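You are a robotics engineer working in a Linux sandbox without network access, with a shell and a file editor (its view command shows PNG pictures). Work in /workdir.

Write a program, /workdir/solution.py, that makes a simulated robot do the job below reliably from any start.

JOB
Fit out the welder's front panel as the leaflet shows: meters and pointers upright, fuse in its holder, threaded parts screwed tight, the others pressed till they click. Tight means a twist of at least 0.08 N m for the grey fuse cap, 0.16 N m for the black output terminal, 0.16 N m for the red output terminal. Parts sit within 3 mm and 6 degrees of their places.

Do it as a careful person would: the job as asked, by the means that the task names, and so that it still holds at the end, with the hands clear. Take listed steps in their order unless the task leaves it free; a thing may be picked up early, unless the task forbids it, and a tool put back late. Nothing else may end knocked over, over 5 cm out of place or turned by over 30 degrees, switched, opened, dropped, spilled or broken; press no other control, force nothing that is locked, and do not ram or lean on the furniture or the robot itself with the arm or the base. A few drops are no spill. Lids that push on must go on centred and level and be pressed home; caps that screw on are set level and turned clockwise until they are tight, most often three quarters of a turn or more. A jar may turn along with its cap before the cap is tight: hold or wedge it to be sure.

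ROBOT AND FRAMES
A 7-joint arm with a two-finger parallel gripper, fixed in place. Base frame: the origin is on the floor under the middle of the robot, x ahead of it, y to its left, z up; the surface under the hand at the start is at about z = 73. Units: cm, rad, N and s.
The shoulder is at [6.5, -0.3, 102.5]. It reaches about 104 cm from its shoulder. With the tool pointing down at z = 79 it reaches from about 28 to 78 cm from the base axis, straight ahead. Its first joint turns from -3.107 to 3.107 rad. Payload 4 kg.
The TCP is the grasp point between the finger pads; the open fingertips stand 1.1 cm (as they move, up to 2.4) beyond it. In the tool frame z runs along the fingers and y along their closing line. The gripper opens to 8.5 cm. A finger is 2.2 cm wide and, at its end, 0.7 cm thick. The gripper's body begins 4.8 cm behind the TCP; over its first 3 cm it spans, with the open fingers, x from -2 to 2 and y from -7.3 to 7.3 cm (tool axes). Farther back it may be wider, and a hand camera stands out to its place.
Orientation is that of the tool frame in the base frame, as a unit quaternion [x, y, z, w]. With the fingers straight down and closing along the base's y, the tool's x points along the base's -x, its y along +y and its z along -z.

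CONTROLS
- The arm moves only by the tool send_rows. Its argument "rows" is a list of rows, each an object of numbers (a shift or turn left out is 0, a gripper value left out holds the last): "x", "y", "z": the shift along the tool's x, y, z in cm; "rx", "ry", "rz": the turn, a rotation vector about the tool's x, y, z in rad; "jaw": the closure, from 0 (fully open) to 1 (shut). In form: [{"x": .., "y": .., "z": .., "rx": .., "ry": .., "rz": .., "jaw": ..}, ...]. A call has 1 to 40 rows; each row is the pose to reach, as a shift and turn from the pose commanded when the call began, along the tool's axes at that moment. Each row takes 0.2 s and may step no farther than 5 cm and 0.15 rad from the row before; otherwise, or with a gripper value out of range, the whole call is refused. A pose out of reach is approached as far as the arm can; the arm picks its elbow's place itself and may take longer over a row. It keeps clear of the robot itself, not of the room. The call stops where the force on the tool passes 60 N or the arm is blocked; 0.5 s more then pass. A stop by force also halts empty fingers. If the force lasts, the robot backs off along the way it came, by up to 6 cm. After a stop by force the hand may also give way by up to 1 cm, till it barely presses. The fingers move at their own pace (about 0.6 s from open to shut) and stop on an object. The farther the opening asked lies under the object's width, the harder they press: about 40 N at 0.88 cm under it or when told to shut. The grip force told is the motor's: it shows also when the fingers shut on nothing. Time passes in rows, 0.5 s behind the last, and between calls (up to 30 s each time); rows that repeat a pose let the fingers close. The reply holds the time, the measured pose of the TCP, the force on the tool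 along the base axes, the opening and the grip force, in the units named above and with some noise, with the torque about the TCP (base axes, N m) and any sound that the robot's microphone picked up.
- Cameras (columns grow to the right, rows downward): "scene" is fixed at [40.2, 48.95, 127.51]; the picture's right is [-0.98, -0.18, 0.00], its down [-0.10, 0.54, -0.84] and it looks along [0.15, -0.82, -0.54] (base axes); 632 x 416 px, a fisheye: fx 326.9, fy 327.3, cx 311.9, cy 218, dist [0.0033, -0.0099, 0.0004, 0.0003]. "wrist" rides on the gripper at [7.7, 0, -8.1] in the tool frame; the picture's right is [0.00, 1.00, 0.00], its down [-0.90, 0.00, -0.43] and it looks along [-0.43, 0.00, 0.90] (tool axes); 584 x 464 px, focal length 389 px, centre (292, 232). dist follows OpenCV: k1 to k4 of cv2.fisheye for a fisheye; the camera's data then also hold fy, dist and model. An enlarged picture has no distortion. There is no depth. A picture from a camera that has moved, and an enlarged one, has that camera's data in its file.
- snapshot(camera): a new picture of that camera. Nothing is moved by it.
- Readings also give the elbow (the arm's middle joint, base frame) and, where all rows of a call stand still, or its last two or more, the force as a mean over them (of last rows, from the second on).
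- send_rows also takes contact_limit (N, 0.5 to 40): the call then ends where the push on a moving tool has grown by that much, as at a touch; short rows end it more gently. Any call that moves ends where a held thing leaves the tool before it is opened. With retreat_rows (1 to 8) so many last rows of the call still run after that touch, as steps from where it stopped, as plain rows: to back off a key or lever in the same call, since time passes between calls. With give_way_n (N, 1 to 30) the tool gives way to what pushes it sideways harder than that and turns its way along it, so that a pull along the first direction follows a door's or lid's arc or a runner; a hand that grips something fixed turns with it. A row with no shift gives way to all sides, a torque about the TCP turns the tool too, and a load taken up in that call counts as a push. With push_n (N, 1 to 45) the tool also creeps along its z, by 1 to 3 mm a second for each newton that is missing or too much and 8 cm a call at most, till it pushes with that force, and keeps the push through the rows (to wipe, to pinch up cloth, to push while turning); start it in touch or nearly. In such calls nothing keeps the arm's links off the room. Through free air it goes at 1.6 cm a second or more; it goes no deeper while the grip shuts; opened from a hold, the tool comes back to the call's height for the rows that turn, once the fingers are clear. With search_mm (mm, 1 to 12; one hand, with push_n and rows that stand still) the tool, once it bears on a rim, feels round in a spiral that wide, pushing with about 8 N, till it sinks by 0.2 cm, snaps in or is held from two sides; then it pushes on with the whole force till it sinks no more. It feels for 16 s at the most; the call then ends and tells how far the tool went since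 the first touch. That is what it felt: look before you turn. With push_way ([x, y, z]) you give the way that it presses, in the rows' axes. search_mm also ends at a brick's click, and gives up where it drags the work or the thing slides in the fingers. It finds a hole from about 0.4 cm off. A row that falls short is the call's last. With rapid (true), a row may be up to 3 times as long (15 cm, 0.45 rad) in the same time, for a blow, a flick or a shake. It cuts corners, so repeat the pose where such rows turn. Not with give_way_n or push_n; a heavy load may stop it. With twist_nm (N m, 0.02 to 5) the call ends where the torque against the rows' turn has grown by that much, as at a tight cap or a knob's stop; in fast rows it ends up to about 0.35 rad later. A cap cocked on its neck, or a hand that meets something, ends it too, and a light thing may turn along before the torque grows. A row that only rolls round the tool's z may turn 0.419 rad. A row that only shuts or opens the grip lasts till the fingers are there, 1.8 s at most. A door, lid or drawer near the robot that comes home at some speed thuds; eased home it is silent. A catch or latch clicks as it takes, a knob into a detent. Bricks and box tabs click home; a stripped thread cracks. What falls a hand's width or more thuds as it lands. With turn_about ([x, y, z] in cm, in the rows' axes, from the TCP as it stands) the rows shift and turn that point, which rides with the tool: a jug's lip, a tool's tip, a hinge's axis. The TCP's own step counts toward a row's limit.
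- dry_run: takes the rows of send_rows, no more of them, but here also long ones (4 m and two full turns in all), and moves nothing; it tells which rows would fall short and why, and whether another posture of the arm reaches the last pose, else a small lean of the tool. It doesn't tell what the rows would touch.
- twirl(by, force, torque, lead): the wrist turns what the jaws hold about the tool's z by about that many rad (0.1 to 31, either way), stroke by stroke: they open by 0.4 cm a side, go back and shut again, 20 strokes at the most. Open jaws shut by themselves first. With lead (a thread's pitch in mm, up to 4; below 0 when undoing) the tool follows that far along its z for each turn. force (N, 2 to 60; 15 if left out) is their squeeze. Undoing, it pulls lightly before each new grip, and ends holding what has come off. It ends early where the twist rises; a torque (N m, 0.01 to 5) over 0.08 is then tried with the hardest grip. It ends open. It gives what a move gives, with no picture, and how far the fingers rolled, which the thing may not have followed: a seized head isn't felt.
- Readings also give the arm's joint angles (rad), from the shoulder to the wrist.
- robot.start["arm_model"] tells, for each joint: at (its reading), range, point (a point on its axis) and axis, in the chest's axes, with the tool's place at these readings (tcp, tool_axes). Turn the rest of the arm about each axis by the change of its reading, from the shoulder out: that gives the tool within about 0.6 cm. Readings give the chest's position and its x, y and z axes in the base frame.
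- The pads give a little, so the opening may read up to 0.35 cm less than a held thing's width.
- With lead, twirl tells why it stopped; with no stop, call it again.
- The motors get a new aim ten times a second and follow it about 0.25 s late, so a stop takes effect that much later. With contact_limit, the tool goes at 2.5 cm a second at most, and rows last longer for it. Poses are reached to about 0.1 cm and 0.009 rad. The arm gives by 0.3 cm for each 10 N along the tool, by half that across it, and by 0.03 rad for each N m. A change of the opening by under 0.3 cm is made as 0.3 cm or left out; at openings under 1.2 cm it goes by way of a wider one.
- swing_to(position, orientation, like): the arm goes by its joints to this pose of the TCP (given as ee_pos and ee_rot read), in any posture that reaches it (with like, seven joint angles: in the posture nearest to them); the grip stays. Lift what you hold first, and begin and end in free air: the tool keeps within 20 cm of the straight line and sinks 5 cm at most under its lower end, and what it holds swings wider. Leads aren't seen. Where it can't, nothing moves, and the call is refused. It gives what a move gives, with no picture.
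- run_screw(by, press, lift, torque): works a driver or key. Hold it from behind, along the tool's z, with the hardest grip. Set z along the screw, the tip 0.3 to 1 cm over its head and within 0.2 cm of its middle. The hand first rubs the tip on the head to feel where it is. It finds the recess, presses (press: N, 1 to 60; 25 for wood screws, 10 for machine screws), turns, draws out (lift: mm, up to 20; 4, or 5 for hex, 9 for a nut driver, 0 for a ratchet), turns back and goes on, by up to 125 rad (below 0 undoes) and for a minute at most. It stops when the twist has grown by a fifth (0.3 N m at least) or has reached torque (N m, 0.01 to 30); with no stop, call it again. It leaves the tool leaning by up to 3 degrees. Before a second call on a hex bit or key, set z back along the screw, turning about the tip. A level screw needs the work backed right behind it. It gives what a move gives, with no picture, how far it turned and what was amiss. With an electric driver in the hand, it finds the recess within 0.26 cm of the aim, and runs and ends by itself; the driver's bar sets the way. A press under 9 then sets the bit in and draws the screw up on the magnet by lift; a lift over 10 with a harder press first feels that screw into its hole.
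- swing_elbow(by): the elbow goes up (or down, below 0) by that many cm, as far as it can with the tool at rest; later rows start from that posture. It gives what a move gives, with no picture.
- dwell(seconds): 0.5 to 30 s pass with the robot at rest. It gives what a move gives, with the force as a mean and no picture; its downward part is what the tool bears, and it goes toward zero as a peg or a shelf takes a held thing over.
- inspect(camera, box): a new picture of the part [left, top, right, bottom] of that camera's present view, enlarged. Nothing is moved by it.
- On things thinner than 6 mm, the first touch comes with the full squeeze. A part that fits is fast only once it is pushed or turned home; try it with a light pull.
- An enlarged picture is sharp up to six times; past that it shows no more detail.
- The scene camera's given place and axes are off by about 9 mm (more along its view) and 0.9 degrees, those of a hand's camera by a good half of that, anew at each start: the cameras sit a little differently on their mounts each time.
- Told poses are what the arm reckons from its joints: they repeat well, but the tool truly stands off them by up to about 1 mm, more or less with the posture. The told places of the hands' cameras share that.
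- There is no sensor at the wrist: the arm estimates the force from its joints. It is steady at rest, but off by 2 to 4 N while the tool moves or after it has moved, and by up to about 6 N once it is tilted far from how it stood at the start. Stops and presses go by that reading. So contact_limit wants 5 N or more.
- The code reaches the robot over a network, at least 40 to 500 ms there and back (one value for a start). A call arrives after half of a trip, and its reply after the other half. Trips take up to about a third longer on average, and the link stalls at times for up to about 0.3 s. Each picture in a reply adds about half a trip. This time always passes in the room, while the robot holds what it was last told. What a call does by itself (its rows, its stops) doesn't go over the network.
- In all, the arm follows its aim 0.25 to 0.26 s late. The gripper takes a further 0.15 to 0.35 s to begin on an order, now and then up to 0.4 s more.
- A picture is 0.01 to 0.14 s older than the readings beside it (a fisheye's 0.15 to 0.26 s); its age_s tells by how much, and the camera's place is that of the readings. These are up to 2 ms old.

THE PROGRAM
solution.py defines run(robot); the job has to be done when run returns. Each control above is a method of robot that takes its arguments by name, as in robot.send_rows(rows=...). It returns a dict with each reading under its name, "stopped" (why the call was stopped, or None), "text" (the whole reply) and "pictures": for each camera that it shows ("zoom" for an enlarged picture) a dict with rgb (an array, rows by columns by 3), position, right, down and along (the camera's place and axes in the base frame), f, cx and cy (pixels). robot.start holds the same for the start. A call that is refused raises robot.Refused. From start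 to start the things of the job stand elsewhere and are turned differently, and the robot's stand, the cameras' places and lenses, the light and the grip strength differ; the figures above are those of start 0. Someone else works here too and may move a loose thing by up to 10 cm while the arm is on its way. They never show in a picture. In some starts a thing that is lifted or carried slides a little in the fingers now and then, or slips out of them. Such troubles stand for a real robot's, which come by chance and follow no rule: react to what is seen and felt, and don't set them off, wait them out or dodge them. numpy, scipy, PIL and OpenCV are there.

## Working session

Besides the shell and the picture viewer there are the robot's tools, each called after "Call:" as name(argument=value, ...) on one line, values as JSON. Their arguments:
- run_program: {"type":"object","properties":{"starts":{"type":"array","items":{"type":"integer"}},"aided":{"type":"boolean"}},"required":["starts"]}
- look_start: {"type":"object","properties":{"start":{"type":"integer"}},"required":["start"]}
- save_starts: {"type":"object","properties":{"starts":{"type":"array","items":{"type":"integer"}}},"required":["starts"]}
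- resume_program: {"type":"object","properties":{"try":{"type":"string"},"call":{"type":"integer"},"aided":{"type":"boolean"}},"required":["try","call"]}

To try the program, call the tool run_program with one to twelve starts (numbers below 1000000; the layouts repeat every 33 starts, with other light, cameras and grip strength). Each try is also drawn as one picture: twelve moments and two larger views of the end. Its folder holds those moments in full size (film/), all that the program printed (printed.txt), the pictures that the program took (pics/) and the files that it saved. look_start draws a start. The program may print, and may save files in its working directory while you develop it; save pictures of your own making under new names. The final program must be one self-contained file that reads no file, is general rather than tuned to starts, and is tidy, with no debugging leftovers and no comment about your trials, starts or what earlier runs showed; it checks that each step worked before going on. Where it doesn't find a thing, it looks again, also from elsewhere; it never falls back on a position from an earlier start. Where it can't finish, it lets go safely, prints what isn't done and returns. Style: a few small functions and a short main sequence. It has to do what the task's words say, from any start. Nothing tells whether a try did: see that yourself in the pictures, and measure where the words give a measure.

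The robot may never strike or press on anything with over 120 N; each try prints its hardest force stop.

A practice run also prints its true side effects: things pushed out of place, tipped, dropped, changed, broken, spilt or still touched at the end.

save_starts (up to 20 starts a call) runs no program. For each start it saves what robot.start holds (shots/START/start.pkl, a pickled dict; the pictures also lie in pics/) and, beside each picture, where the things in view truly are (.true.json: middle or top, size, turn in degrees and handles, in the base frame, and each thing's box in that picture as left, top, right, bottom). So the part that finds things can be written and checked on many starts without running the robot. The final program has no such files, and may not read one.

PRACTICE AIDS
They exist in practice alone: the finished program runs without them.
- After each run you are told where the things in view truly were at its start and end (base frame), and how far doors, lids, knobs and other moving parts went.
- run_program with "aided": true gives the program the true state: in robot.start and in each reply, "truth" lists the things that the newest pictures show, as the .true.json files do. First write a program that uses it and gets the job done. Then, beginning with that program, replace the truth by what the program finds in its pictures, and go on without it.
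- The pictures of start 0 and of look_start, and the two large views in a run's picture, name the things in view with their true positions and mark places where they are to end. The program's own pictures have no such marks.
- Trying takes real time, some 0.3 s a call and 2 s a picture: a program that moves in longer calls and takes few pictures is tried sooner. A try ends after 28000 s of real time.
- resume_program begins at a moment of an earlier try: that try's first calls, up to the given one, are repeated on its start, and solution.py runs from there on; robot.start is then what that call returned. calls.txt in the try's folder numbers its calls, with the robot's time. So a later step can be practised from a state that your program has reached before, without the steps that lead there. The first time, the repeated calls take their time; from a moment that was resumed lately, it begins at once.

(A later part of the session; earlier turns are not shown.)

```bash
cd /workdir && cat src/e_parts.py src/f_plan.py
```

```text
# ---------------------------------------------------------------- the parts

def drum(colour, r, low, high=None, bevel=0.1):
    """A round piece about the z axis with a bevelled top; without a height it is a disc."""
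    turns = np.arange(24) * 15 * DEG
    ring = np.column_stack([np.cos(turns), np.sin(turns), 0 * turns])
    levels = [(r, low)] if high is None else [(r, low), (r, high - bevel), (r - bevel, high)]
    return colour, np.vstack([ring * width + z * UP for width, z in levels])


def block(colour, xs, ys, zs):
    return colour, np.array([(x, y, z) for z in zs for x in xs for y in ys], float)


def slab(colour, width, depth, *zs):
    return block(colour, (-width / 2, width / 2), (-depth / 2, depth / 2), zs)


@dataclass(eq=False)
class Kind:
    name: str
    pieces: list            # convex pieces from the foot up, each a colour and its corners
    hold: float             # height over the foot at which the pads take it
    entry: float = 0.0      # height of the foot over the panel as it meets its place
    seat: float = 0.0       # and when it is home
    period: float = 0.0     # the turn after which it fits again; 0 where any turn will do
    square: bool = False
    lies: float = 0.0       # the pitch at which it is often found lying
    pointer: bool = False
    click: float = 36.0     # the push, in N, with which it is clicked home; 0 if it has no catch
    thread: float = 0.0     # how far a threaded part travels on its thread
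    tight: float = 0.0      # and the twist that it needs, in N m

    def __post_init__(self):
        self.corners = np.vstack([corners for _, corners in self.pieces])
        self.middle = self.corners[:, 2].max() / 2 * UP
        self.size = np.linalg.norm(self.corners - self.middle, axis=1).max()


def terminal(colour):
    pieces = [drum("brass", 1.15, 0, 1.6, 0), drum(colour, 1.92, 1.6, 3.2, 0.05), drum(colour, 1.87, 3.2), drum("brass", 0.88, 3.2)]
    return Kind(f"{colour} output terminal", pieces, 2.5, seat=-1.6, click=0, thread=0.6, tight=0.16)


def light(colour):
    pieces = [drum("black", 0.8, 0.04, 1.22, 0), drum("metal", 1.1, 1.22, 1.55, 0), drum(colour, 1.0, 1.55, 2.8, 0.32),
              drum(colour, 0.68, 2.8)]
    return Kind(f"{colour} pilot light", pieces, 2.15, seat=-1.2, lies=96 * DEG)


def knob(colour, r):
    pieces = [drum("black", r, 0, 1.4, 0), drum(colour, r - 0.04, 1.4, 1.95, 0.12), drum(colour, r - 0.16, 1.95),
              block("white", (-0.135, 0.135), (0.13 * r, 0.89 * r), [1.97])]
    return Kind(f"{colour} knob", pieces, 1.15, entry=1.5, seat=0.2, period=2 * np.pi, pointer=True, click=23)


def dial(width, height):
    bar = (-height / 2, -0.34 * height)
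    return [slab("white", width, height, 3.0), block("black", (-width / 2, width / 2), bar, [3.0])]


FUSE = Kind("fuse", [drum("metal", 0.5, 0, 0.85, 0), drum("ivory", 0.48, 0.85, 2.95, 0), drum("metal", 0.5, 2.95, 3.8),
                     drum("silver", 0.42, 3.8)], 3.35, entry=0.8, seat=-1.6, lies=90 * DEG, click=0)
CAP = Kind("grey fuse cap", [drum("black", 0.92, -0.01), drum("grey", 1.25, 0, 2.6), drum("grey", 1.15, 2.6)],
           1.65, entry=2.2, click=0, thread=0.4, tight=0.08)
AMMETER = Kind("square ammeter", [slab("black", 4.6, 3.8, 0, 1.8), slab("black", 5.55, 4.75, 1.8, 2.9)] + dial(4.8, 4.0),
               2.7, seat=-1.8, period=2 * np.pi, square=True)
VOLTMETER = Kind("round voltmeter", [drum("black", 2.1, 0, 1.8, 0), drum("silver", 2.6, 1.8, 3.0), drum("silver", 2.5, 3.0)]
                 + dial(3.6, 3.0), 2.7, seat=-1.8, period=2 * np.pi)
RECEPTACLE = Kind("remote receptacle", [drum("ivory", 0.9, -0.01), drum("ivory", 1.0, 0, 1.3, 0),
                                        drum("metal", 1.4, 1.3, 2.6), drum("chrome", 1.3, 2.6), drum("pins", 0.95, 2.6)],
                  2.25, seat=-1.3)
KEY = slab("red", 2.5, 1.8, 2.4, 2.75)[1] + np.outer([0, 0, 0, 0, 1, 1, -1, -1], 0.25 * UP)
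ROCKER = Kind("mains rocker", [slab("black", 2.6, 1.9, 0, 1.6), slab("black", 3.2, 2.5, 1.6, 2.4), ("red", KEY)],
              2.45, seat=-1.6, period=2 * np.pi, square=True)
SMALL_KNOB = knob("blue", 1.2)
STAND = Kind("fuse stand", [slab("brown", 3.9, 3.9, 0, 0.4), drum("brown", 1.1, 0.4, 1.6, 0), drum("black", 0.6, 1.6)],
             1.0, square=True)
# The leaflet's steps in their order: what goes where on the panel.
STEPS = [(FUSE, 0, -6.4), (CAP, 0, -6.4), (terminal("black"), -5, -11.1), (terminal("red"), 5, -11.1),
         (AMMETER, -4.6, 9.2), (VOLTMETER, 4.6, 9.2),
         (light("green"), -4.6, 4.4), (light("yellow"), 0, 4.4), (light("red"), 4.6, 4.4),
         (RECEPTACLE, 6.4, -6.2), (ROCKER, -6.4, -6.2),
         (SMALL_KNOB, -6.8, -1.2), (knob("orange", 1.9), 0, -1.2), (SMALL_KNOB, 6.8, -1.2)]
# The panel with its shafts and fuse holder, and the fixture that it is clamped in.
FIXTURE = ([slab("", 24.2, 30.2, -4, -3.2)[1], slab("", 22.5, 28, -4, 0)[1], drum("", 0.85, 0, 0.8)[1] + [0, -6.4, 0]]
           + [drum("", 0.6, 0, 1.5)[1] + [x, -1.2, 0] for x in (-6.8, 0, 6.8)]
           + [slab("", 1.8, 2, 0, 1)[1] + [x, y, 0] for x in (-10.4, 10.4) for y in (-12.2, 4.9)])
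HOLES = [kind.corners[kind.corners[:, 2] < 0.1] * [1.1, 1.1, 0] + [x, y, 0] for kind, x, y in STEPS if kind.entry == 0]
# The leaflet's easel, from the foot of its face to its back, and the same in upright slices.
EASEL = np.array([(x, y, z) for x in (-21, 21) for y, z in ((0, 0), (13.4, 26.5), (19.3, 0))])
EASEL_SLICES = [block("", (-21, 21), (y, 19.3), (0, min(2 * y + 2, 26.5)))[1] for y in range(14)]


@dataclass(eq=False)
class Part:
    kind: Kind
    place: tuple = None
    tilt: float = 0.0                   # of the tool that fits it: outward where its place is far
    pose: np.ndarray = None
    last: np.ndarray = None             # where it was when it went out of sight
    quality: float = 0.0                # how well it has lately matched the pictures
    tried: list = field(default_factory=list)       # tool poses of the grips on it so far
    misses: list = field(default_factory=list)      # places where it seemed to be but could not be taken
    moves: int = 0                      # how often it was taken only to be put elsewhere
    dropped: bool = False
    misread: float = -1.0               # a lean that the jaws have just shown to be wrong
    doubted: bool = False               # not made out between the fingers at the last try
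    in_place: bool = False              # in its hole or on its shaft, but perhaps not yet home
    fitted: bool = False

    @property
    def centre(self):
        return apply(self.pose, self.kind.middle)

    @property
    def lost(self):
        return self.pose is None and self.last is not None

    def forget(self, last):
        self.pose, self.last, self.in_place = None, last, False

    def miss(self):
        self.misses.append(self.centre)
        self.forget(self.centre)

    def distrust(self, point):
        """By how much more than usual a match at this point has to convince."""
        return 0.15 * max(sum(np.linalg.norm(point - place) < 3 for place in self.misses) - 1, 0)


def lean(pose):
    """The angle between a part's axis and the vertical."""
    return np.arccos(np.clip(pose[2, 2], -1, 1))


def end_for_end(kind, pose):
    return pose @ frame(2 * kind.middle, 0, np.pi)


def resting(kind, pose, level):
    """The pose, raised or lowered till the part stands on that level."""
    return frame((level - apply(pose, kind.corners)[:, 2].min()) * UP) @ pose


def stances(kind, tumbled):
    """The (pitch, spin) pairs in which a part is commonly found, and the others in which it can rest after a tumble."""
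    found = [(0.0, 0.0)] + [(kind.lies, 0.0)] * (kind.lies > 0)
    if tumbled and kind is not STAND:
        found.append((np.pi, 0.0))
        for spin in np.arange(4 if kind.square else 1) * 90 * DEG:
            outline = cv2.convexHull(apply(frame(spin=spin), kind.corners)[:, ::2].astype(np.float32))[:, 0]
            pitches = [np.arctan2(z, x) for x, z in np.roll(outline, -1, 0) - outline if z > 0.65]
            found += [(pitch, spin) for pitch in pitches if abs(pitch - kind.lies) > 0.1]
    return found


# ---------------------------------------------------------------- room for the hand

CELL = 0.2
MAP_CORNER, MAP_SHAPE = np.array([-20.0, -110.0]), (1100, 700)
MARGINS = (0.2, 0.4, 0.8, 1.6)
CROWDING = (np.inf, 4.0, 0.8, 0.25, 0.0)     # the cost of keeping none, one, ... all of the margins
CARRY_RISE = 7.2                             # a carried foot over the bench: clear of a full panel
PAD_DEPTH = 0.65
GRIP_TILTS = np.array([0, -18, -30, -36, 20, 35, 48, 60]) * DEG
TILT_RANGE = (-40 * DEG, 63 * DEG)


def cells(points):
    return np.clip(np.rint((points[..., :2] - MAP_CORNER) / CELL).astype(np.int32), 0, np.array(MAP_SHAPE[::-1]) - 1)


def disc(r):
    return cv2.getStructuringElement(cv2.MORPH_ELLIPSE, (2 * round(r) + 1,) * 2)


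def hand_boxes(gap):
    """The hand as boxes in the tool frame, the fingers first."""
    tip, y = tip_length(gap), gap / 2
    finger = [((-1.1, 1.1), (y, y + 0.7), (tip - 1.2, tip)), ((-1.1, 1.1), (y, y + 1.1), (tip - 3.7, tip - 1.2)),
              ((-1.5, 1.5), (y, y + 2.2), (tip - 5, tip - 3.7)), ((-2, 2), (y, y + 3.1), (-7.8, tip - 5))]
    body = [((-2, 2), (-5, 5), (-7.8, -4.8)), ((-6, 4), (-5.5, 5.5), (-14, -7.8)),
            ((6.3, 10.2), (-1.8, 1.8), (-11.5, -7.4)), ((4, 8.5), (-4.6, 4.6), (-17, -14)),
            ((-4.6, 4.6), (-4.6, 4.6), (-35, -14))]
    return finger + [(xs, (-ys[1], -ys[0]), zs) for xs, ys, zs in finger] + body


@lru_cache(maxsize=None)
def hand_points(gap):
    points = []
    for box in hand_boxes(gap):
        spacing = 0.55 if box[2][1] > -1 else 1.0 if box[2][1] > -5 else 2.5
        axes = [np.linspace(a, b, int(np.ceil((b - a) / spacing)) + 1) for a, b in box]
        inner = np.stack(np.meshgrid(*axes), -1).reshape(-1, 3)
        points.append(inner[np.isclose(inner[:, :, None], np.array(box)).any((1, 2))])
    return np.vstack(points)


def hand_at(pose, gap):
    return apply(tool_frame(pose), hand_points(round(gap, 1)))


class Relief:
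    """A map of how high things stand, widened by each of the margins."""

    def __init__(self, solids):
        heights = np.full(MAP_SHAPE, BENCH_Z, np.float32)
        for corners in sorted(solids, key=lambda c: c[:, 2].max()):
            cv2.fillConvexPoly(heights, cv2.convexHull(cells(corners)), corners[:, 2].max() + 0.1)
        self.layers = np.stack([cv2.dilate(heights, disc(margin / CELL)) for margin in MARGINS])

    def crowding(self, points):
        x, y = cells(points).T
        return CROWDING[(self.layers[:, y, x] < points[:, 2]).all(1).sum()]


def in_reach(pose):
    """Whether the arm gets there with its elbow up and its wrist bent the natural way."""
    along = tool_frame(pose)[:3, 2]
    wrist = pose[:3] - HAND * along - SHOULDER
    span = np.linalg.norm(wrist)
    if not 27 < span < 72.7 or radius(pose) < 24 or abs(pose[3] - bearing(pose)) > 170 * DEG:
        return False
    rise = np.arcsin(wrist[2] / span) - np.arccos((FOREARM ** 2 + span ** 2 - UPPER_ARM ** 2) / (2 * FOREARM * span))
    ahead, beside, above = along @ frame((0, 0, 0), heading(wrist), -rise)[:3, :3]
    return ahead > np.cos(1.95) and 0.55 * abs(beside) - above > 0.08


def strain(pose):
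    """A small cost for postures far from the arm's natural one."""
    turn = abs(pose[3] - bearing(pose))
    return 0.08 * turn + 2.5 * (turn > 160 * DEG) + 0.6 * abs(pose[4]) * (1 + turn * (pose[4] > 0.7) * 2)


def backed_off(pose, distance):
    return np.r_[pose[:3] - distance * tool_frame(pose)[:3, 2], pose[3:]]


def hover(pose):
    """The pose from which the hand comes in to this one, and to which it draws back."""
    return next(filter(in_reach, (backed_off(pose, 8), backed_off(pose, 6.5))), backed_off(pose, 5))


def stance_cost(relief, pose, gaps):
    """The cost of going to the pose along the fingers and working the jaws between these gaps."""
    if not (in_reach(pose) and in_reach(backed_off(pose, 5))):
        return np.inf
    points = [hand_at(pose, gap) for gap in gaps] + [hand_at(backed_off(pose, d), max(gaps)) for d in (2, 5)]
    return relief.crowding(np.vstack(points)) + strain(pose)


def holding(hold, target):
    """The tool pose that brings a part, held so, to the target pose."""
    tool = target @ inverse(hold)
    return tool_pose(tool[:3, 3], heading(tool[:3, 1]) + np.pi / 2, np.arctan2(tool[2, 0], -tool[2, 2]))


def cheapest(options, further_cost):
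    """Of (cost, option) pairs, the option whose cost and further cost are least, with that sum."""
    best = (np.inf, None)
    for cost, option in sorted(options, key=lambda pair: pair[0]):
        if cost >= best[0]:
            break
        best = min(best, (cost + further_cost(option), option), key=lambda pair: pair[0])
    return best


# ---------------------------------------------------------------- grips and ways

@dataclass
class Grip:
    pose: np.ndarray
    taken: np.ndarray           # the pose of the part
    width: float
    gap: float
    end_tilt: float = None      # the tilt at which the part is set down again; None if it goes to its place

    @property
    def only_moves(self):
        return self.end_tilt == self.pose[4]


def grip_pose(part, yaw, tilt, shift):
    """Where the tool takes the part from that side, and how wide the part is there."""
    across = np.array([-np.sin(yaw), np.cos(yaw), 0])
    spread = apply(part.pose, part.kind.corners) @ across
    point = apply(part.pose, part.kind.hold * UP)
    point += across * ((spread.max() + spread.min()) / 2 - point @ across) + shift * np.cross(across, UP)
    depth = PAD_DEPTH - 1.1 * np.sin(tilt) if tilt == part.tilt and lean(part.pose) < 0.3 else 1.0
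    pose = backed_off(tool_pose(point, yaw, tilt), tip_length(np.ptp(spread)) - depth)
    lowest = point[2] - depth * np.cos(tilt) - 1.1 * abs(np.sin(tilt))
    floor = apply(part.pose, part.kind.corners)[:, 2].min()
    return raised(pose, max(floor + 0.17 - lowest, 0)), np.ptp(spread)


def grip_options(part, now, sides=24, shifts=(0, -0.5, 0.5, -1, 1)):
    """Every grip on the part, with what it costs in care and in further handling."""
    kind, axis = part.kind, part.pose[:3, 2]
    on_end = abs(axis[2]) > 0.9
    standing = on_end and axis[2] > 0
    first = heading(part.pose[:3, 0] if on_end else axis)
    for turn in np.arange(sides) * 2 * np.pi / sides:
        yaw = first + turn
        askew = abs(wrap(turn, np.pi / 2)) if kind.square or not on_end else 0.0
        pitch = np.arctan2(axis[:2] @ [np.cos(yaw), np.sin(yaw)], axis[2])
        for tilt, shift in product({part.tilt, *GRIP_TILTS}, shifts):
            in_line = askew < 0.01 and (on_end or abs(np.sin(turn)) < 0.01) and abs(shift) < 1
            pose, width = grip_pose(part, yaw, tilt, shift)
            left = 1 if standing else 3 if on_end else 2
            ends = [(3 * left, tilt)]
            if standing and in_line and tilt == part.tilt:
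                ends.append((0, None))
            if in_line and not standing:
                swings = (np.pi / 2, -np.pi / 2) if on_end else (pitch,)
                ends += [(3 * left - 3 + 0.6 * abs(tilt + s), tilt + s) for s in swings if TILT_RANGE[0] < tilt + s < TILT_RANGE[1]]
            cost = 4 * askew + 3 * shift ** 2 + 0.1 * abs(pose[3] - now[3])
            for (handling, end_tilt), (risk, spare) in product(ends, ((0, 1.6), (1, 0.7))):
                if width + spare <= WIDEST:
                    yield cost + handling + risk, Grip(pose, part.pose, width, width + spare, end_tilt)


def fitting_targets(part, panel):
    """The poses in which the part would be home."""
    turns = np.arange(0, 2 * np.pi - 0.01, part.kind.period or 15 * DEG)
    return [panel @ frame((*part.place, part.kind.seat), turn) for turn in turns]


def choose_fitting(relief, panel, part, hold, width, now):
    """The cost and the target pose for fitting the part, held so, with the most room for the hand."""
    options = [(0.1 * abs(holding(hold, t)[3] - now[3]), t) for t in fitting_targets(part, panel)]
    return cheapest(options, lambda target: stance_cost(relief, raised(holding(hold, target), 0.25), (width, width + 0.8)))


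def grip_cost(relief, panel, part, grip):
    """The cost of room and reach for a grip, at the part and, if it goes there, at its place."""
    cost = stance_cost(relief, grip.pose, (grip.width, grip.gap))
    if grip.end_tilt is None and cost < np.inf and part.kind.period:
        hold = inverse(tool_frame(grip.pose)) @ grip.taken
        cost += choose_fitting(relief, panel, part, hold, grip.width, grip.pose)[0]
    return cost


def tried_before(part, grip):
    return sum(np.linalg.norm((pose - grip.pose) * [1, 1, 1, 3, 3]) < 1.2 for pose in part.tried)


def choose_grip(relief, panel, part, now):
    """The best grip on the part that is unlike those tried, and does not just move it about."""
    options = list(grip_options(part, now))
    if part.kind is FUSE and lean(part.pose) > 1:
        options += grip_options(replace(part, pose=end_for_end(FUSE, part.pose)), now)
    options = [(cost + 2 * part.moves * grip.only_moves, grip) for cost, grip in options]
    return cheapest(options, lambda grip: grip_cost(relief, panel, part, grip) + 2 * tried_before(part, grip))[1]


def choose_rest(relief, panel, spots, arm, tilt):
    """The tool pose at which the held part is best set down: on a free spot, with room for its next grip."""
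    kind = arm.part.kind

    def further_cost(pose):
        cost = stance_cost(relief, pose, (arm.width, min(arm.width + 1.6, WIDEST)))
        part = replace(arm.part, pose=tool_frame(pose) @ arm.hold)
        grips = grip_options(part, pose, 4, [0]) if cost < np.inf else []
        return cost + 5 * all(grip.only_moves or grip_cost(relief, panel, part, grip) > 2 for _, grip in grips)

    options, lowest = [], BENCH_Z + 0.15 - hand_at([0, 0, 0, 0, tilt], arm.width)[:, 2].min()
    for spot, turn in product(spots, np.arange(-120, 121, 30) * DEG):
        held = tool_frame([0, 0, 0, bearing(spot) + turn, tilt]) @ arm.hold
        pose = holding(arm.hold, resting(kind, frame(spot - apply(held, kind.middle)) @ held, BENCH_Z))
        pose[2] = max(pose[2], lowest)
        options.append((0.04 * np.linalg.norm(spot[:2] - arm.pose[:2]) + 0.03 * abs(radius(spot) - 52), pose))
    return cheapest(options, further_cost)[1]


def choose_way(relief, start, goal, points):
    """Waypoints on which the arm can take these points (in the tool frame) clear of everything."""
    def further_cost(way):
        poses = np.vstack([between(a, b, 2.5) for a, b in zip([start] + way, way)])[:-1]
        if len(poses) == 0:
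            return 0
        if min(map(radius, poses)) < 22:
            return np.inf
        return (relief.crowding(np.vstack([apply(tool_frame(pose), points) for pose in poses]))
                + sum(not in_reach(pose) for pose in poses))

    def over(pose, z, r=None, tilted=True):
        return np.r_[SHOULDER[:2] + (r or radius(pose)) * unit(pose[:2] - SHOULDER[:2]), z, pose[3], pose[4] * tilted]

    ways = [[goal]]
    for z in max(start[2], goal[2]) + np.array([0, 5, 12, 24]):
        ways.append([over(start, z), over(goal, z), goal])
        for r, tilted in product((60, 50, 42), (True, False)):
            first, last = (over(pose, z, np.clip(radius(pose), 42, r), tilted) for pose in (start, goal))
            ways.append([first, over((first + last) / 2, z, r), last, goal])
            ways.append([over(start, z), *ways[-1][:3], over(goal, z), goal])
    lengths = [np.linalg.norm(np.diff([start] + way, axis=0) * [1, 1, 1, 0, 20], axis=1).sum() for way in ways]
    return cheapest([(0.02 * length + 0.01 * len(way), way) for length, way in zip(lengths, ways)], further_cost)[1]
```

```bash
cd /workdir && cat src/g_see.py src/h_bench.py
```

```text
# ---------------------------------------------------------------- seeing the parts

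# Each colour when the panel shows a grey of 70, and how widely its brightness varies.
COLOURS = {"bench": (40, 130, 75, 0.45), "panel": (60, 60, 61, 0.7), "black": (26, 27, 26, 1.0),
           "grey": (78, 80, 80, 0.9), "silver": (180, 180, 176, 0.7), "metal": (120, 125, 118, 1.6),
           "white": (240, 238, 234, 0.4), "ivory": (205, 205, 185, 0.8), "brass": (130, 100, 30, 1.3),
           "pins": (50, 50, 47, 1.0), "brown": (125, 80, 54, 0.7), "red": (185, 42, 36, 0.7),
           "orange": (205, 98, 55, 0.5), "yellow": (220, 185, 30, 0.6), "green": (25, 120, 55, 0.6),
           "blue": (55, 95, 185, 0.6), "chrome": (160, 160, 157, 1.0)}
# Colours that look like another one over a share of their surface.
BLENDS = [("metal", "bench", 0.5), ("green", "bench", 0.5), ("chrome", "bench", 0.3), ("pins", "brass", 0.3)]
CLUTTER = {"panel": 0.4, "grey": 0.15, "silver": 0.1, "white": 0.1, "brown": 0.1, "metal": 0.1}
# What lies behind a pixel.
HIDDEN, ON_BENCH, ON_PANEL, ELSEWHERE = range(4)
EDGE_WEIGHT = 1.2
EDGE_EXPECTED = 0.25    # an edge that shows less clearly than this counts against a pose


def histogram(colours):
    return gaussian_filter(np.histogramdd(np.minimum(colours, 255), 32, [(0, 256)] * 3)[0], 0.6) / len(colours) + 2e-6


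def colour_odds(gain, bench_pixels):
    """For each colour, the log odds that a pixel shows it rather than the ground, by ground and pixel value."""
    rng, count, density = np.random.default_rng(0), 150000, {}
    for name, (*base, spread) in COLOURS.items():
        light = (np.array(base) / 255) ** 2.2 * rng.lognormal(0, spread, (count, 1))
        light += rng.lognormal(-4.2, 1.6, (count, 1)) * (1 + 1.5 * (name == "bench"))
        light *= np.array([0.3, 1.0, 0.45]) ** rng.exponential(0.35 * spread, (count, 1))
        density[name] = histogram(255 * light ** (1 / 2.2) * rng.lognormal(0, 0.05, (count, 3)) / gain)
    shaded = rng.choice(bench_pixels, count) * rng.uniform(0.6, 1.15, (count, 1))
    glare = rng.uniform(0, 1, (count, 1)) * (255 * gain.mean() / gain * rng.lognormal(0, 0.02, (count, 3))) ** 2.2
    bench = (density.pop("bench") + histogram(shaded) + histogram((shaded ** 2.2 + glare) ** (1 / 2.2))) / 3
    for name, other, share in BLENDS:
        density[name] += share * (density.get(other, bench) - density[name])
    clutter = 0.05 * bench + sum(share * density[name] for name, share in CLUTTER.items())
    rivals = 0.35 * np.mean([own for name, own in density.items() if name != "panel"], axis=0)
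    return {name: np.clip(np.log(own / [own, bench + rivals, clutter + rivals, clutter + rivals]), -2, 2).astype(np.float32)
            for name, own in density.items()}


def green(rgb):
    r, g, b = np.moveaxis(rgb.astype(np.float32), -1, 0)
    return (g > 1.2 * r + 5) & (g > 1.1 * b + 5)


def edges(image):
    """Two channels that tell the direction of the edges, strongest on their crests."""
    image = cv2.GaussianBlur(image, (0, 0), 0.7)
    dx, dy = cv2.Sobel(image, -1, 1, 0, scale=1 / 8), cv2.Sobel(image, -1, 0, 1, scale=1 / 8)
    xx, yy, xy = (np.einsum("ijk,ijk->ij", a, b) for a, b in ((dx, dx), (dy, dy), (dx, dy)))
    return np.dstack([xx - yy, 2 * xy]) / (cv2.dilate(xx + yy, np.ones((3, 3))) + 0.05)[..., None]


def drawing_order(view, kind, pose):
    """The kind's pieces by number, each before those that may hide it."""
    eye = pose[:3, 2] @ (view.eye - pose[:3, 3])
    return np.argsort([-max(c[0, 2] - eye, eye - c[-1, 2]) for _, c in kind.pieces], kind="stable")


class Match:
    """The piece of a picture round a point, in which poses of one kind of part are rated."""

    def __init__(self, view, ground, odds, kind, centre, reach, finest=24):
        self.view, self.kind, self.reach = view, kind, reach
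        depth = view.depth(centre)
        self.scale = min(view.focus / depth, finest)
        self.zoom = self.scale * depth / view.focus
        self.side = next_fast_len(int(2 * self.scale * (kind.size + reach) * np.linalg.norm(centre - view.eye) / depth) + 6)
        self.corner = view.project(centre) - self.side / 2 / self.zoom
        pixels = self.corner + np.indices((self.side,) * 2).T / self.zoom
        rgb, ground = sample(view.rgb, pixels, cv2.BORDER_REPLICATE), sample(ground, np.rint(pixels))
        self.open = (ground != HIDDEN).astype(np.float32)
        colours = [odds[colour][(ground, *np.moveaxis(rgb >> 3, 2, 0))] / self.scale ** 2 for colour, _ in kind.pieces]
        weight = self.open * EDGE_WEIGHT / self.scale
        lines = edges(np.sqrt(rgb, dtype=np.float32)) * weight[..., None]
        self.evidence = np.dstack(colours + [-np.max(colours, 0).clip(0), lines, -EDGE_EXPECTED * weight])

    def draw(self, pose):
        """Which share of each pixel each piece covers, the margin round them, and their edges' direction and strength."""
        shares = np.zeros((self.side, self.side, len(self.kind.pieces)), np.float32)
        free = np.ones_like(self.open)
        for n in drawing_order(self.view, self.kind, pose)[::-1]:
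            pixels = (self.view.project(apply(pose, self.kind.pieces[n][1])) - self.corner) * self.zoom
            pixels -= 0.6 * unit(pixels - pixels.mean(0))
            shares[..., n] = share = free * fill(np.zeros(free.shape, np.uint8), pixels, 255, cv2.LINE_AA) / 255
            free -= share
        lines = edges(10 * shares)
        return np.dstack([shares, free - cv2.erode(free, disc(0.35 * self.scale)), lines, (lines ** 2).sum(2)])

    def score(self, pose):
        return np.vdot(self.evidence, self.draw(pose))

    def rating(self, pose):
        """The share of the part that is in sight, and how well its edges and colours agree there (1 at best)."""
        drawn = self.draw(pose)
        area, outline, gains = drawn[..., :-4].sum(2), drawn[..., -1], (self.evidence * drawn).sum((0, 1))
        colours = gains[:-3].sum() * self.scale ** 2 / (2 * np.vdot(self.open, area) + 1)
        lines = gains[-3:-1].sum() * self.scale / (EDGE_WEIGHT * np.vdot(self.open, outline) + 1)
        return np.vdot(self.open, area) / (area.sum() + 1), 0.75 * lines + 0.25 * colours

    def slid(self, poses):
        """Each pose with its score, after sliding it on its level to where it fits best."""
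        spectrum, steps = rfft2(self.evidence, axes=(0, 1)), int(self.reach * self.scale)
        for pose in poses:
            scores = irfft2((spectrum * rfft2(self.draw(pose), axes=(0, 1)).conj()).sum(2), self.open.shape)
            _, score, _, best = cv2.minMaxLoc(np.roll(scores, (steps, steps), (0, 1))[:2 * steps + 1, :2 * steps + 1])
            centre = apply(pose, self.kind.middle)
            pixel = self.view.project(centre) + (np.array(best) - steps) / self.zoom
            yield score, frame(self.view.on_level(pixel, centre[2]) - centre) @ pose


def climb(score, steps, halvings=3):
    """The change, a number for each step, at which the score stops growing."""
    change, best, steps = np.zeros(len(steps)), score(np.zeros(len(steps))), np.diag(steps)[np.nonzero(steps)]
    for _ in range(halvings + 1):
        for _ in range(8):
            before = best
            for step in np.vstack([steps, -steps]):
                value = score(change + step)
                if value > best:
                    best, change = value, change + step
            if best == before:
                break
        steps = steps / 2
    return change


def resting_poses(thing, centre, level, tumbled):
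    """The ways in which a thing may rest with its middle at this point."""
    kind = thing.kind
    for pitch, spin in stances(kind, tumbled):
        for yaw in np.arange(12 if kind.square or 0 < pitch < np.pi else 1) * 30 * DEG:
            pose = frame((0, 0, 0), yaw, pitch, spin)
            if abs(pitch - thing.misread) > 0.1:
                yield resting(kind, frame(centre - apply(pose, kind.middle)) @ pose, level)


def best_spin(match, pose):
    """The pose, turned about its axis to where the pointer or dial fits best."""
    spins = np.arange(0, 2 * np.pi, np.pi if match.kind.square else 10 * DEG)
    return max((pose @ frame(spin=spin) for spin in spins), key=match.score)


def settle(match, pose):
    """The resting pose, shifted and turned till it fits the picture best."""
    kind, centre = match.kind, apply(pose, match.kind.middle)

    def moved(change):
        return frame(centre + np.r_[change[:2], 0], change[2]) @ frame(-centre) @ pose

    turns = kind.square or abs(pose[2, 2]) < 0.99
    pose = moved(climb(lambda change: match.score(moved(change)), [0.12, 0.12, 8 * DEG * turns], 2))
    if kind.period and (pose[2, 2] > 0.99 or not kind.square):
        pose, centre = best_spin(match, pose), apply(pose, kind.middle)
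        pose = moved(climb(lambda change: match.score(moved(change)), [0.06, 0.06, 3 * DEG], 2))
    return pose


def locate(view, ground, odds, guesses, reach):
    """Of the guesses (poses for each kind), the kind and the pose that best explain the picture, and how well."""
    def favoured(score, kind, pose):
        return score - 0.08 * abs(score) * (min(lean(pose), abs(lean(pose) - kind.lies)) > 0.05)

    rough, fine = [], []
    for kind, poses in guesses.items():
        match = Match(view, ground, odds, kind, apply(poses[0], kind.middle), reach + 0.4 * kind.size, finest=8)
        scored = [(favoured(score, kind, pose), kind, pose) for score, pose in match.slid(poses)]
        rough += sorted(scored, key=lambda r: -r[0])[:5]
    rough.sort(key=lambda r: -r[0])
    for _, kind, pose in (r for r in rough[:5] if r[0] >= min(0.8 * rough[0][0], rough[0][0] - 3)):
        match = Match(view, ground, odds, kind, apply(pose, kind.middle), 0.7, finest=20)
        pose = settle(match, pose)
        fine.append((favoured(match.score(pose), kind, pose), kind, pose, match))
    _, kind, pose, match = max(fine, key=lambda f: f[0])
    shown, quality = match.rating(pose)
    return kind, pose, quality * min(shown / 0.8, 1)


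def cover_hand(view, image):
    for box in hand_boxes(view.picture["gap"])[:8]:
        view.cover(image, apply(view.tool, block("", *box)[1]), HIDDEN)
    return image


def pointer_turn(view, kind, pose):
    """How far a knob's white pointer is turned from where the pose has it."""
    r, _, top = kind.corners.max(0)
    cells = grid(0.4, 0.25 * r, 0.02) + [0, 0.49 * r, top]
    white = sample(view.rgb.min(2).astype(np.float32), view.project(apply(pose, cells)))
    low, high = np.percentile(white, [30, 85])
    ink = np.clip((white - low) / (high - low + 1), 0.25, 0.75) - 0.25
    widths = ink.sum(1) + 1e-6
    clean = np.abs(widths / np.sort(widths)[len(widths) // 2] - 1) < 0.1
    if clean.mean() < 0.6:
        return 0.0
    return np.clip(-theilslopes(((ink * cells[..., 0]).sum(1) / widths)[clean], cells[clean, 0, 1])[0], -0.1, 0.1)


def see_held(view, odds, kind, hold):
    """How a held part sits in the tool now: it may have slid, swung or turned since it was taken."""
    before, across = view.tool @ hold, view.tool[:3, 1]
    pinch = apply(before, kind.hold * UP)
    match = Match(view, cover_hand(view, view.blank(ELSEWHERE)), odds, kind, apply(before, kind.middle), 1.5)

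    def moved(sunk, aside, sideways, swung, spin):
        step = frame(pinch - sunk * UP + aside * np.cross(across, UP) + sideways * across)
        return nudged(step, np.r_[0, 0, 0, swung * across]) @ frame(-pinch) @ before @ frame(spin=spin)

    def score(change):
        return match.score(moved(*change)) - np.abs(change) @ [1, 10, 3, 45, 0] - (change[1] / 0.15) ** 2

    first = max(([sunk, 0, 0, swung, 0] for sunk in np.arange(-1.0, 1.6, 0.1) for swung in (0, -0.25, 0.25)),
                key=lambda change: score(np.array(change)))
    if kind.period and not kind.square:
        before = before @ inverse(moved(*first)) @ best_spin(match, moved(*first))
    change = first + climb(lambda c: score(first + c), [0.08, 0.06, 0.06, 0.08, 0.08 * (kind.period > 0)])
    if kind.pointer:
        change[4] += pointer_turn(view, kind, moved(*change))
    return inverse(view.tool) @ moved(*change * [1, 1, 0, 1, 1])


def find_easel(views, panel):
    """The pose in which the leaflet's easel covers the most paper and the least of the bench."""
    votes = []
    for view in views:
        rgb = view.rgb.astype(np.float32)
        paper = (rgb[..., 0] > 0.87 * rgb[..., 1]) & (rgb[..., 2] > 0.6 * rgb[..., 0]) & (rgb[..., 0] > 110)
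        vote = paper - 2.0 * green(rgb) - 0.3
        votes.append(vote * cover_hand(view, view.cover(view.blank(1), apply(panel, FIXTURE[1]), 0)))

    def placed(change):
        return panel @ frame([change[0], change[1] + 20, -PANEL_RISE], change[2])

    def score(change):
        corners = apply(placed(change), EASEL)
        return sum(vote[::3, ::3][view.cover(view.blank(), corners, 1)[::3, ::3] > 0].sum() for view, vote in zip(views, votes))

    return placed(climb(score, [4, 3, 8 * DEG], 5))


def seeds(view, ground):
    """Pixels round which the ground is not plain, the plainest last."""
    smooth = np.sqrt(cv2.medianBlur(view.rgb, 5), dtype=np.float32)
    steps = cv2.morphologyEx(smooth, cv2.MORPH_GRADIENT, np.ones((3, 3))).max(2)
    scale = view.focus / np.linalg.norm(view.on_level(view.centre, BENCH_Z) - view.eye)
    busy = cv2.GaussianBlur(np.clip(steps - 0.8, 0, 2) * cv2.erode(ground, disc(0.5 * scale)), (0, 0), 0.9 * scale) * scale
    rows, columns = np.nonzero((busy == cv2.dilate(busy, np.ones((int(2 * scale),) * 2))) & (busy > 0.5))
    return np.column_stack([columns, rows])[np.argsort(-busy[rows, columns])]


# ---------------------------------------------------------------- what is known of the bench

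SURE, PLAUSIBLE, FAINT = 0.46, 0.35, 0.24     # qualities of a match


def panel_colour(views, panel):
    points = apply(panel, grid(9, 13, 0.5))
    return np.median(np.vstack([sample(view.rgb, view.project(points))[view.inside(view.project(points))]
                                for view in views]), axis=0)


class Bench:
    """The panel, the leaflet, the parts and the free surface, as last seen."""

    def __init__(self, panel, views):
        self.panel = panel
        self.gain = 70 / panel_colour(views, panel)
        self.odds = colour_odds(self.gain, np.vstack([view.rgb[green(view.rgb)][::7] for view in views]))
        self.easel = find_easel(views, panel)
        self.parts = [Part(kind, (x, y), 10 * DEG * (radius(apply(panel, [x, y, 0])) > 70.3)) for kind, x, y in STEPS]
        self.things = self.parts + [Part(STAND)]
        self.bare = np.zeros(MAP_SHAPE, np.uint8)
        for view in views:
            self.note_bare(view)
        for view in views:
            self.update(view)

    def solids(self, *but):
        things = [thing for thing in self.things if thing not in but and thing.pose is not None]
        return [apply(thing.pose, c) for thing in things for _, c in thing.kind.pieces]

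    def relief(self, *but):
        fixed = [apply(self.panel, c) for c in FIXTURE] + [apply(self.easel, c) for c in EASEL_SLICES]
        return Relief(fixed + self.solids(*but))

    def spots(self, but):
        """Places on the bench with plenty of bare surface round them."""
        bare = cv2.morphologyEx(self.bare, cv2.MORPH_CLOSE, disc(3 / CELL))
        bare[self.relief(but).layers[0] > BENCH_Z] = 0
        room = cv2.distanceTransform(bare, cv2.DIST_L2, 5) * CELL
        points = apply(frame(self.panel[:3, 3] - PANEL_RISE * UP), grid(50, 60, 2.5).reshape(-1, 3))
        points = points[[38 < radius(point) < 64 for point in points]]
        room = room[tuple(cells(points).T[::-1])]
        return points[room >= min(6.5, room.max() - 0.5)]

    def note_bare(self, view):
        """Adds the bare surface that shows in the picture to the map, and draws the bench's outline anew."""
        points = np.dstack([np.indices(MAP_SHAPE[::-1]).T * CELL + MAP_CORNER, np.full(MAP_SHAPE, BENCH_Z)])
        near = np.linalg.norm(points - view.eye, axis=2) < 2 * (view.eye[2] - BENCH_Z)
        bare = cover_hand(view, green(view.rgb).astype(np.uint8))
        for corners in self.solids():
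            view.cover(bare, corners, 0)
        self.bare |= cv2.morphologyEx(sample(bare, view.project(points)) & near, cv2.MORPH_OPEN, disc(1 / CELL))
        outlines = cv2.findContours(self.bare, cv2.RETR_EXTERNAL, cv2.CHAIN_APPROX_SIMPLE)[0]
        self.outline = points[tuple(cv2.convexHull(max(outlines, key=cv2.contourArea))[:, 0].T[::-1])]

    def ground(self, view, level, but=None):
        """What lies behind each pixel, for a part on that level; the hand and the known things hide it."""
        image = view.cover(view.blank(ELSEWHERE), self.outline, ON_BENCH)
        for corners in (apply(self.easel, EASEL * [1.05, 1.1, 1.05] - [0, 1.2, 0]), apply(self.panel, FIXTURE[0]), apply(self.panel, FIXTURE[1])):
            view.cover(image, corners, ELSEWHERE)
        view.cover(image, apply(self.panel, slab("", 22.5, 28, 0)[1]), ON_PANEL if level > BENCH_Z + 1 else HIDDEN)
        for corners in self.solids(but):
            view.cover(image, corners, HIDDEN)
        return cover_hand(view, image)

    def level(self, thing):
        """The height of what the thing rests on."""
        return BENCH_Z if apply(thing.pose, thing.kind.corners)[:, 2].min() < BENCH_Z + 2 else self.panel[2, 3]

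    def still_there(self, view, part):
        """Whether a part shows where it was last seen, and not far worse than it did then."""
        match = Match(view, self.ground(view, self.level(part), part), self.odds, part.kind, part.centre, 0.7)
        pose = settle(match, part.pose)
        return np.linalg.norm(apply(pose, part.kind.middle) - part.centre) < 0.7 and match.rating(pose)[1] > 0.35 * part.quality

    def follow(self, view, thing):
        """Brings a thing's pose up to date if it should show in the picture; forgets it if it is not there."""
        kind, centre, level = thing.kind, thing.centre, self.level(thing)
        framed = view.inside(view.project(apply(thing.pose, kind.corners))).all() and 5 < view.depth(centre) < 60
        if thing.in_place or not framed:
            return
        ground = self.ground(view, level, thing)
        if Match(view, ground, self.odds, kind, centre, 0.5, finest=8).rating(thing.pose)[0] < 0.7:
            return
        _, pose, quality = locate(view, ground, self.odds, {kind: [resting(kind, thing.pose, level)]}, 0.4)
        if thing.dropped or quality < SURE + 0.1:
            _, other, rival = locate(view, ground, self.odds, {kind: list(resting_poses(thing, centre, level, True))}, 1.0)
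            if rival > max(quality + (0.03 if thing.dropped else 0.1), PLAUSIBLE):
                pose, quality = other, rival
        if kind is FUSE and pose[:3, 2] @ thing.pose[:3, 2] < -0.5:
            pose = end_for_end(kind, pose)
        thing.pose, thing.last = pose if quality > FAINT else None, centre
        thing.quality = max(quality, thing.quality - 0.03)

    def discover(self, view, level, things):
        """Looks for these things where the picture shows something on that level that is not accounted for."""
        ground, surface = self.ground(view, level), ON_BENCH if level == BENCH_Z else ON_PANEL
        for corners in FIXTURE[2:] + HOLES:
            view.cover(ground, apply(self.panel, corners), HIDDEN)
        for pixel in seeds(view, np.uint8(ground == surface))[:24]:
            centre = view.on_level(pixel, level + 1.5)
            if ground[pixel[1], pixel[0]] != surface or view.depth(centre) > 70:
                continue
            guesses = {thing.kind: list(resting_poses(thing, centre, level, thing.lost or thing.dropped))
                       for thing in sorted(things, key=lambda t: t.lost)}
            kind, pose, quality = locate(view, ground, self.odds, guesses, 0.6)
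            thing = min((t for t in things if t.kind is kind),
                        key=lambda t: 0 if t.pose is None else np.linalg.norm(t.pose[:3, 3] - pose[:3, 3]))
            needed = PLAUSIBLE if thing.pose is None else min(thing.quality + 0.05, SURE + 0.1)
            if quality > needed + thing.distrust(centre):
                thing.pose, thing.quality = pose, quality
                for _, corners in kind.pieces:
                    view.cover(ground, apply(pose, corners), HIDDEN)

    def update(self, view):
        self.note_bare(view)
        for thing in self.things:
            if thing.pose is not None:
                self.follow(view, thing)
        self.discover(view, BENCH_Z, [thing for thing in self.things if not thing.in_place])

    def shows_in_place(self, view, part, target):
        """Whether the picture has the part at its place."""
        kind = part.kind
        if kind is FUSE:
            bore = apply(self.panel, grid(0.3, 0.3, 0.1) + [*part.place, kind.entry])
            return view.inside(view.project(bore)).all() and (sample(view.rgb, view.project(bore)) * self.gain).mean() > 45
        head = Kind("", [(colour, np.maximum(c, [-9, -9, -kind.seat])) for colour, c in kind.pieces if c[-1, 2] > -kind.seat],
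                    kind.hold, period=kind.period, square=kind.square)
        match = Match(view, cover_hand(view, view.blank(ON_PANEL)), self.odds, head, apply(target, kind.middle), 1.0)
        pose = max((frame(rise * UP) @ target for rise in np.arange(-0.2, 1.1, 0.1)), key=match.score)
        shown, quality = match.rating(settle(match, pose))
        return shown > 0.7 and quality > 0.25
```

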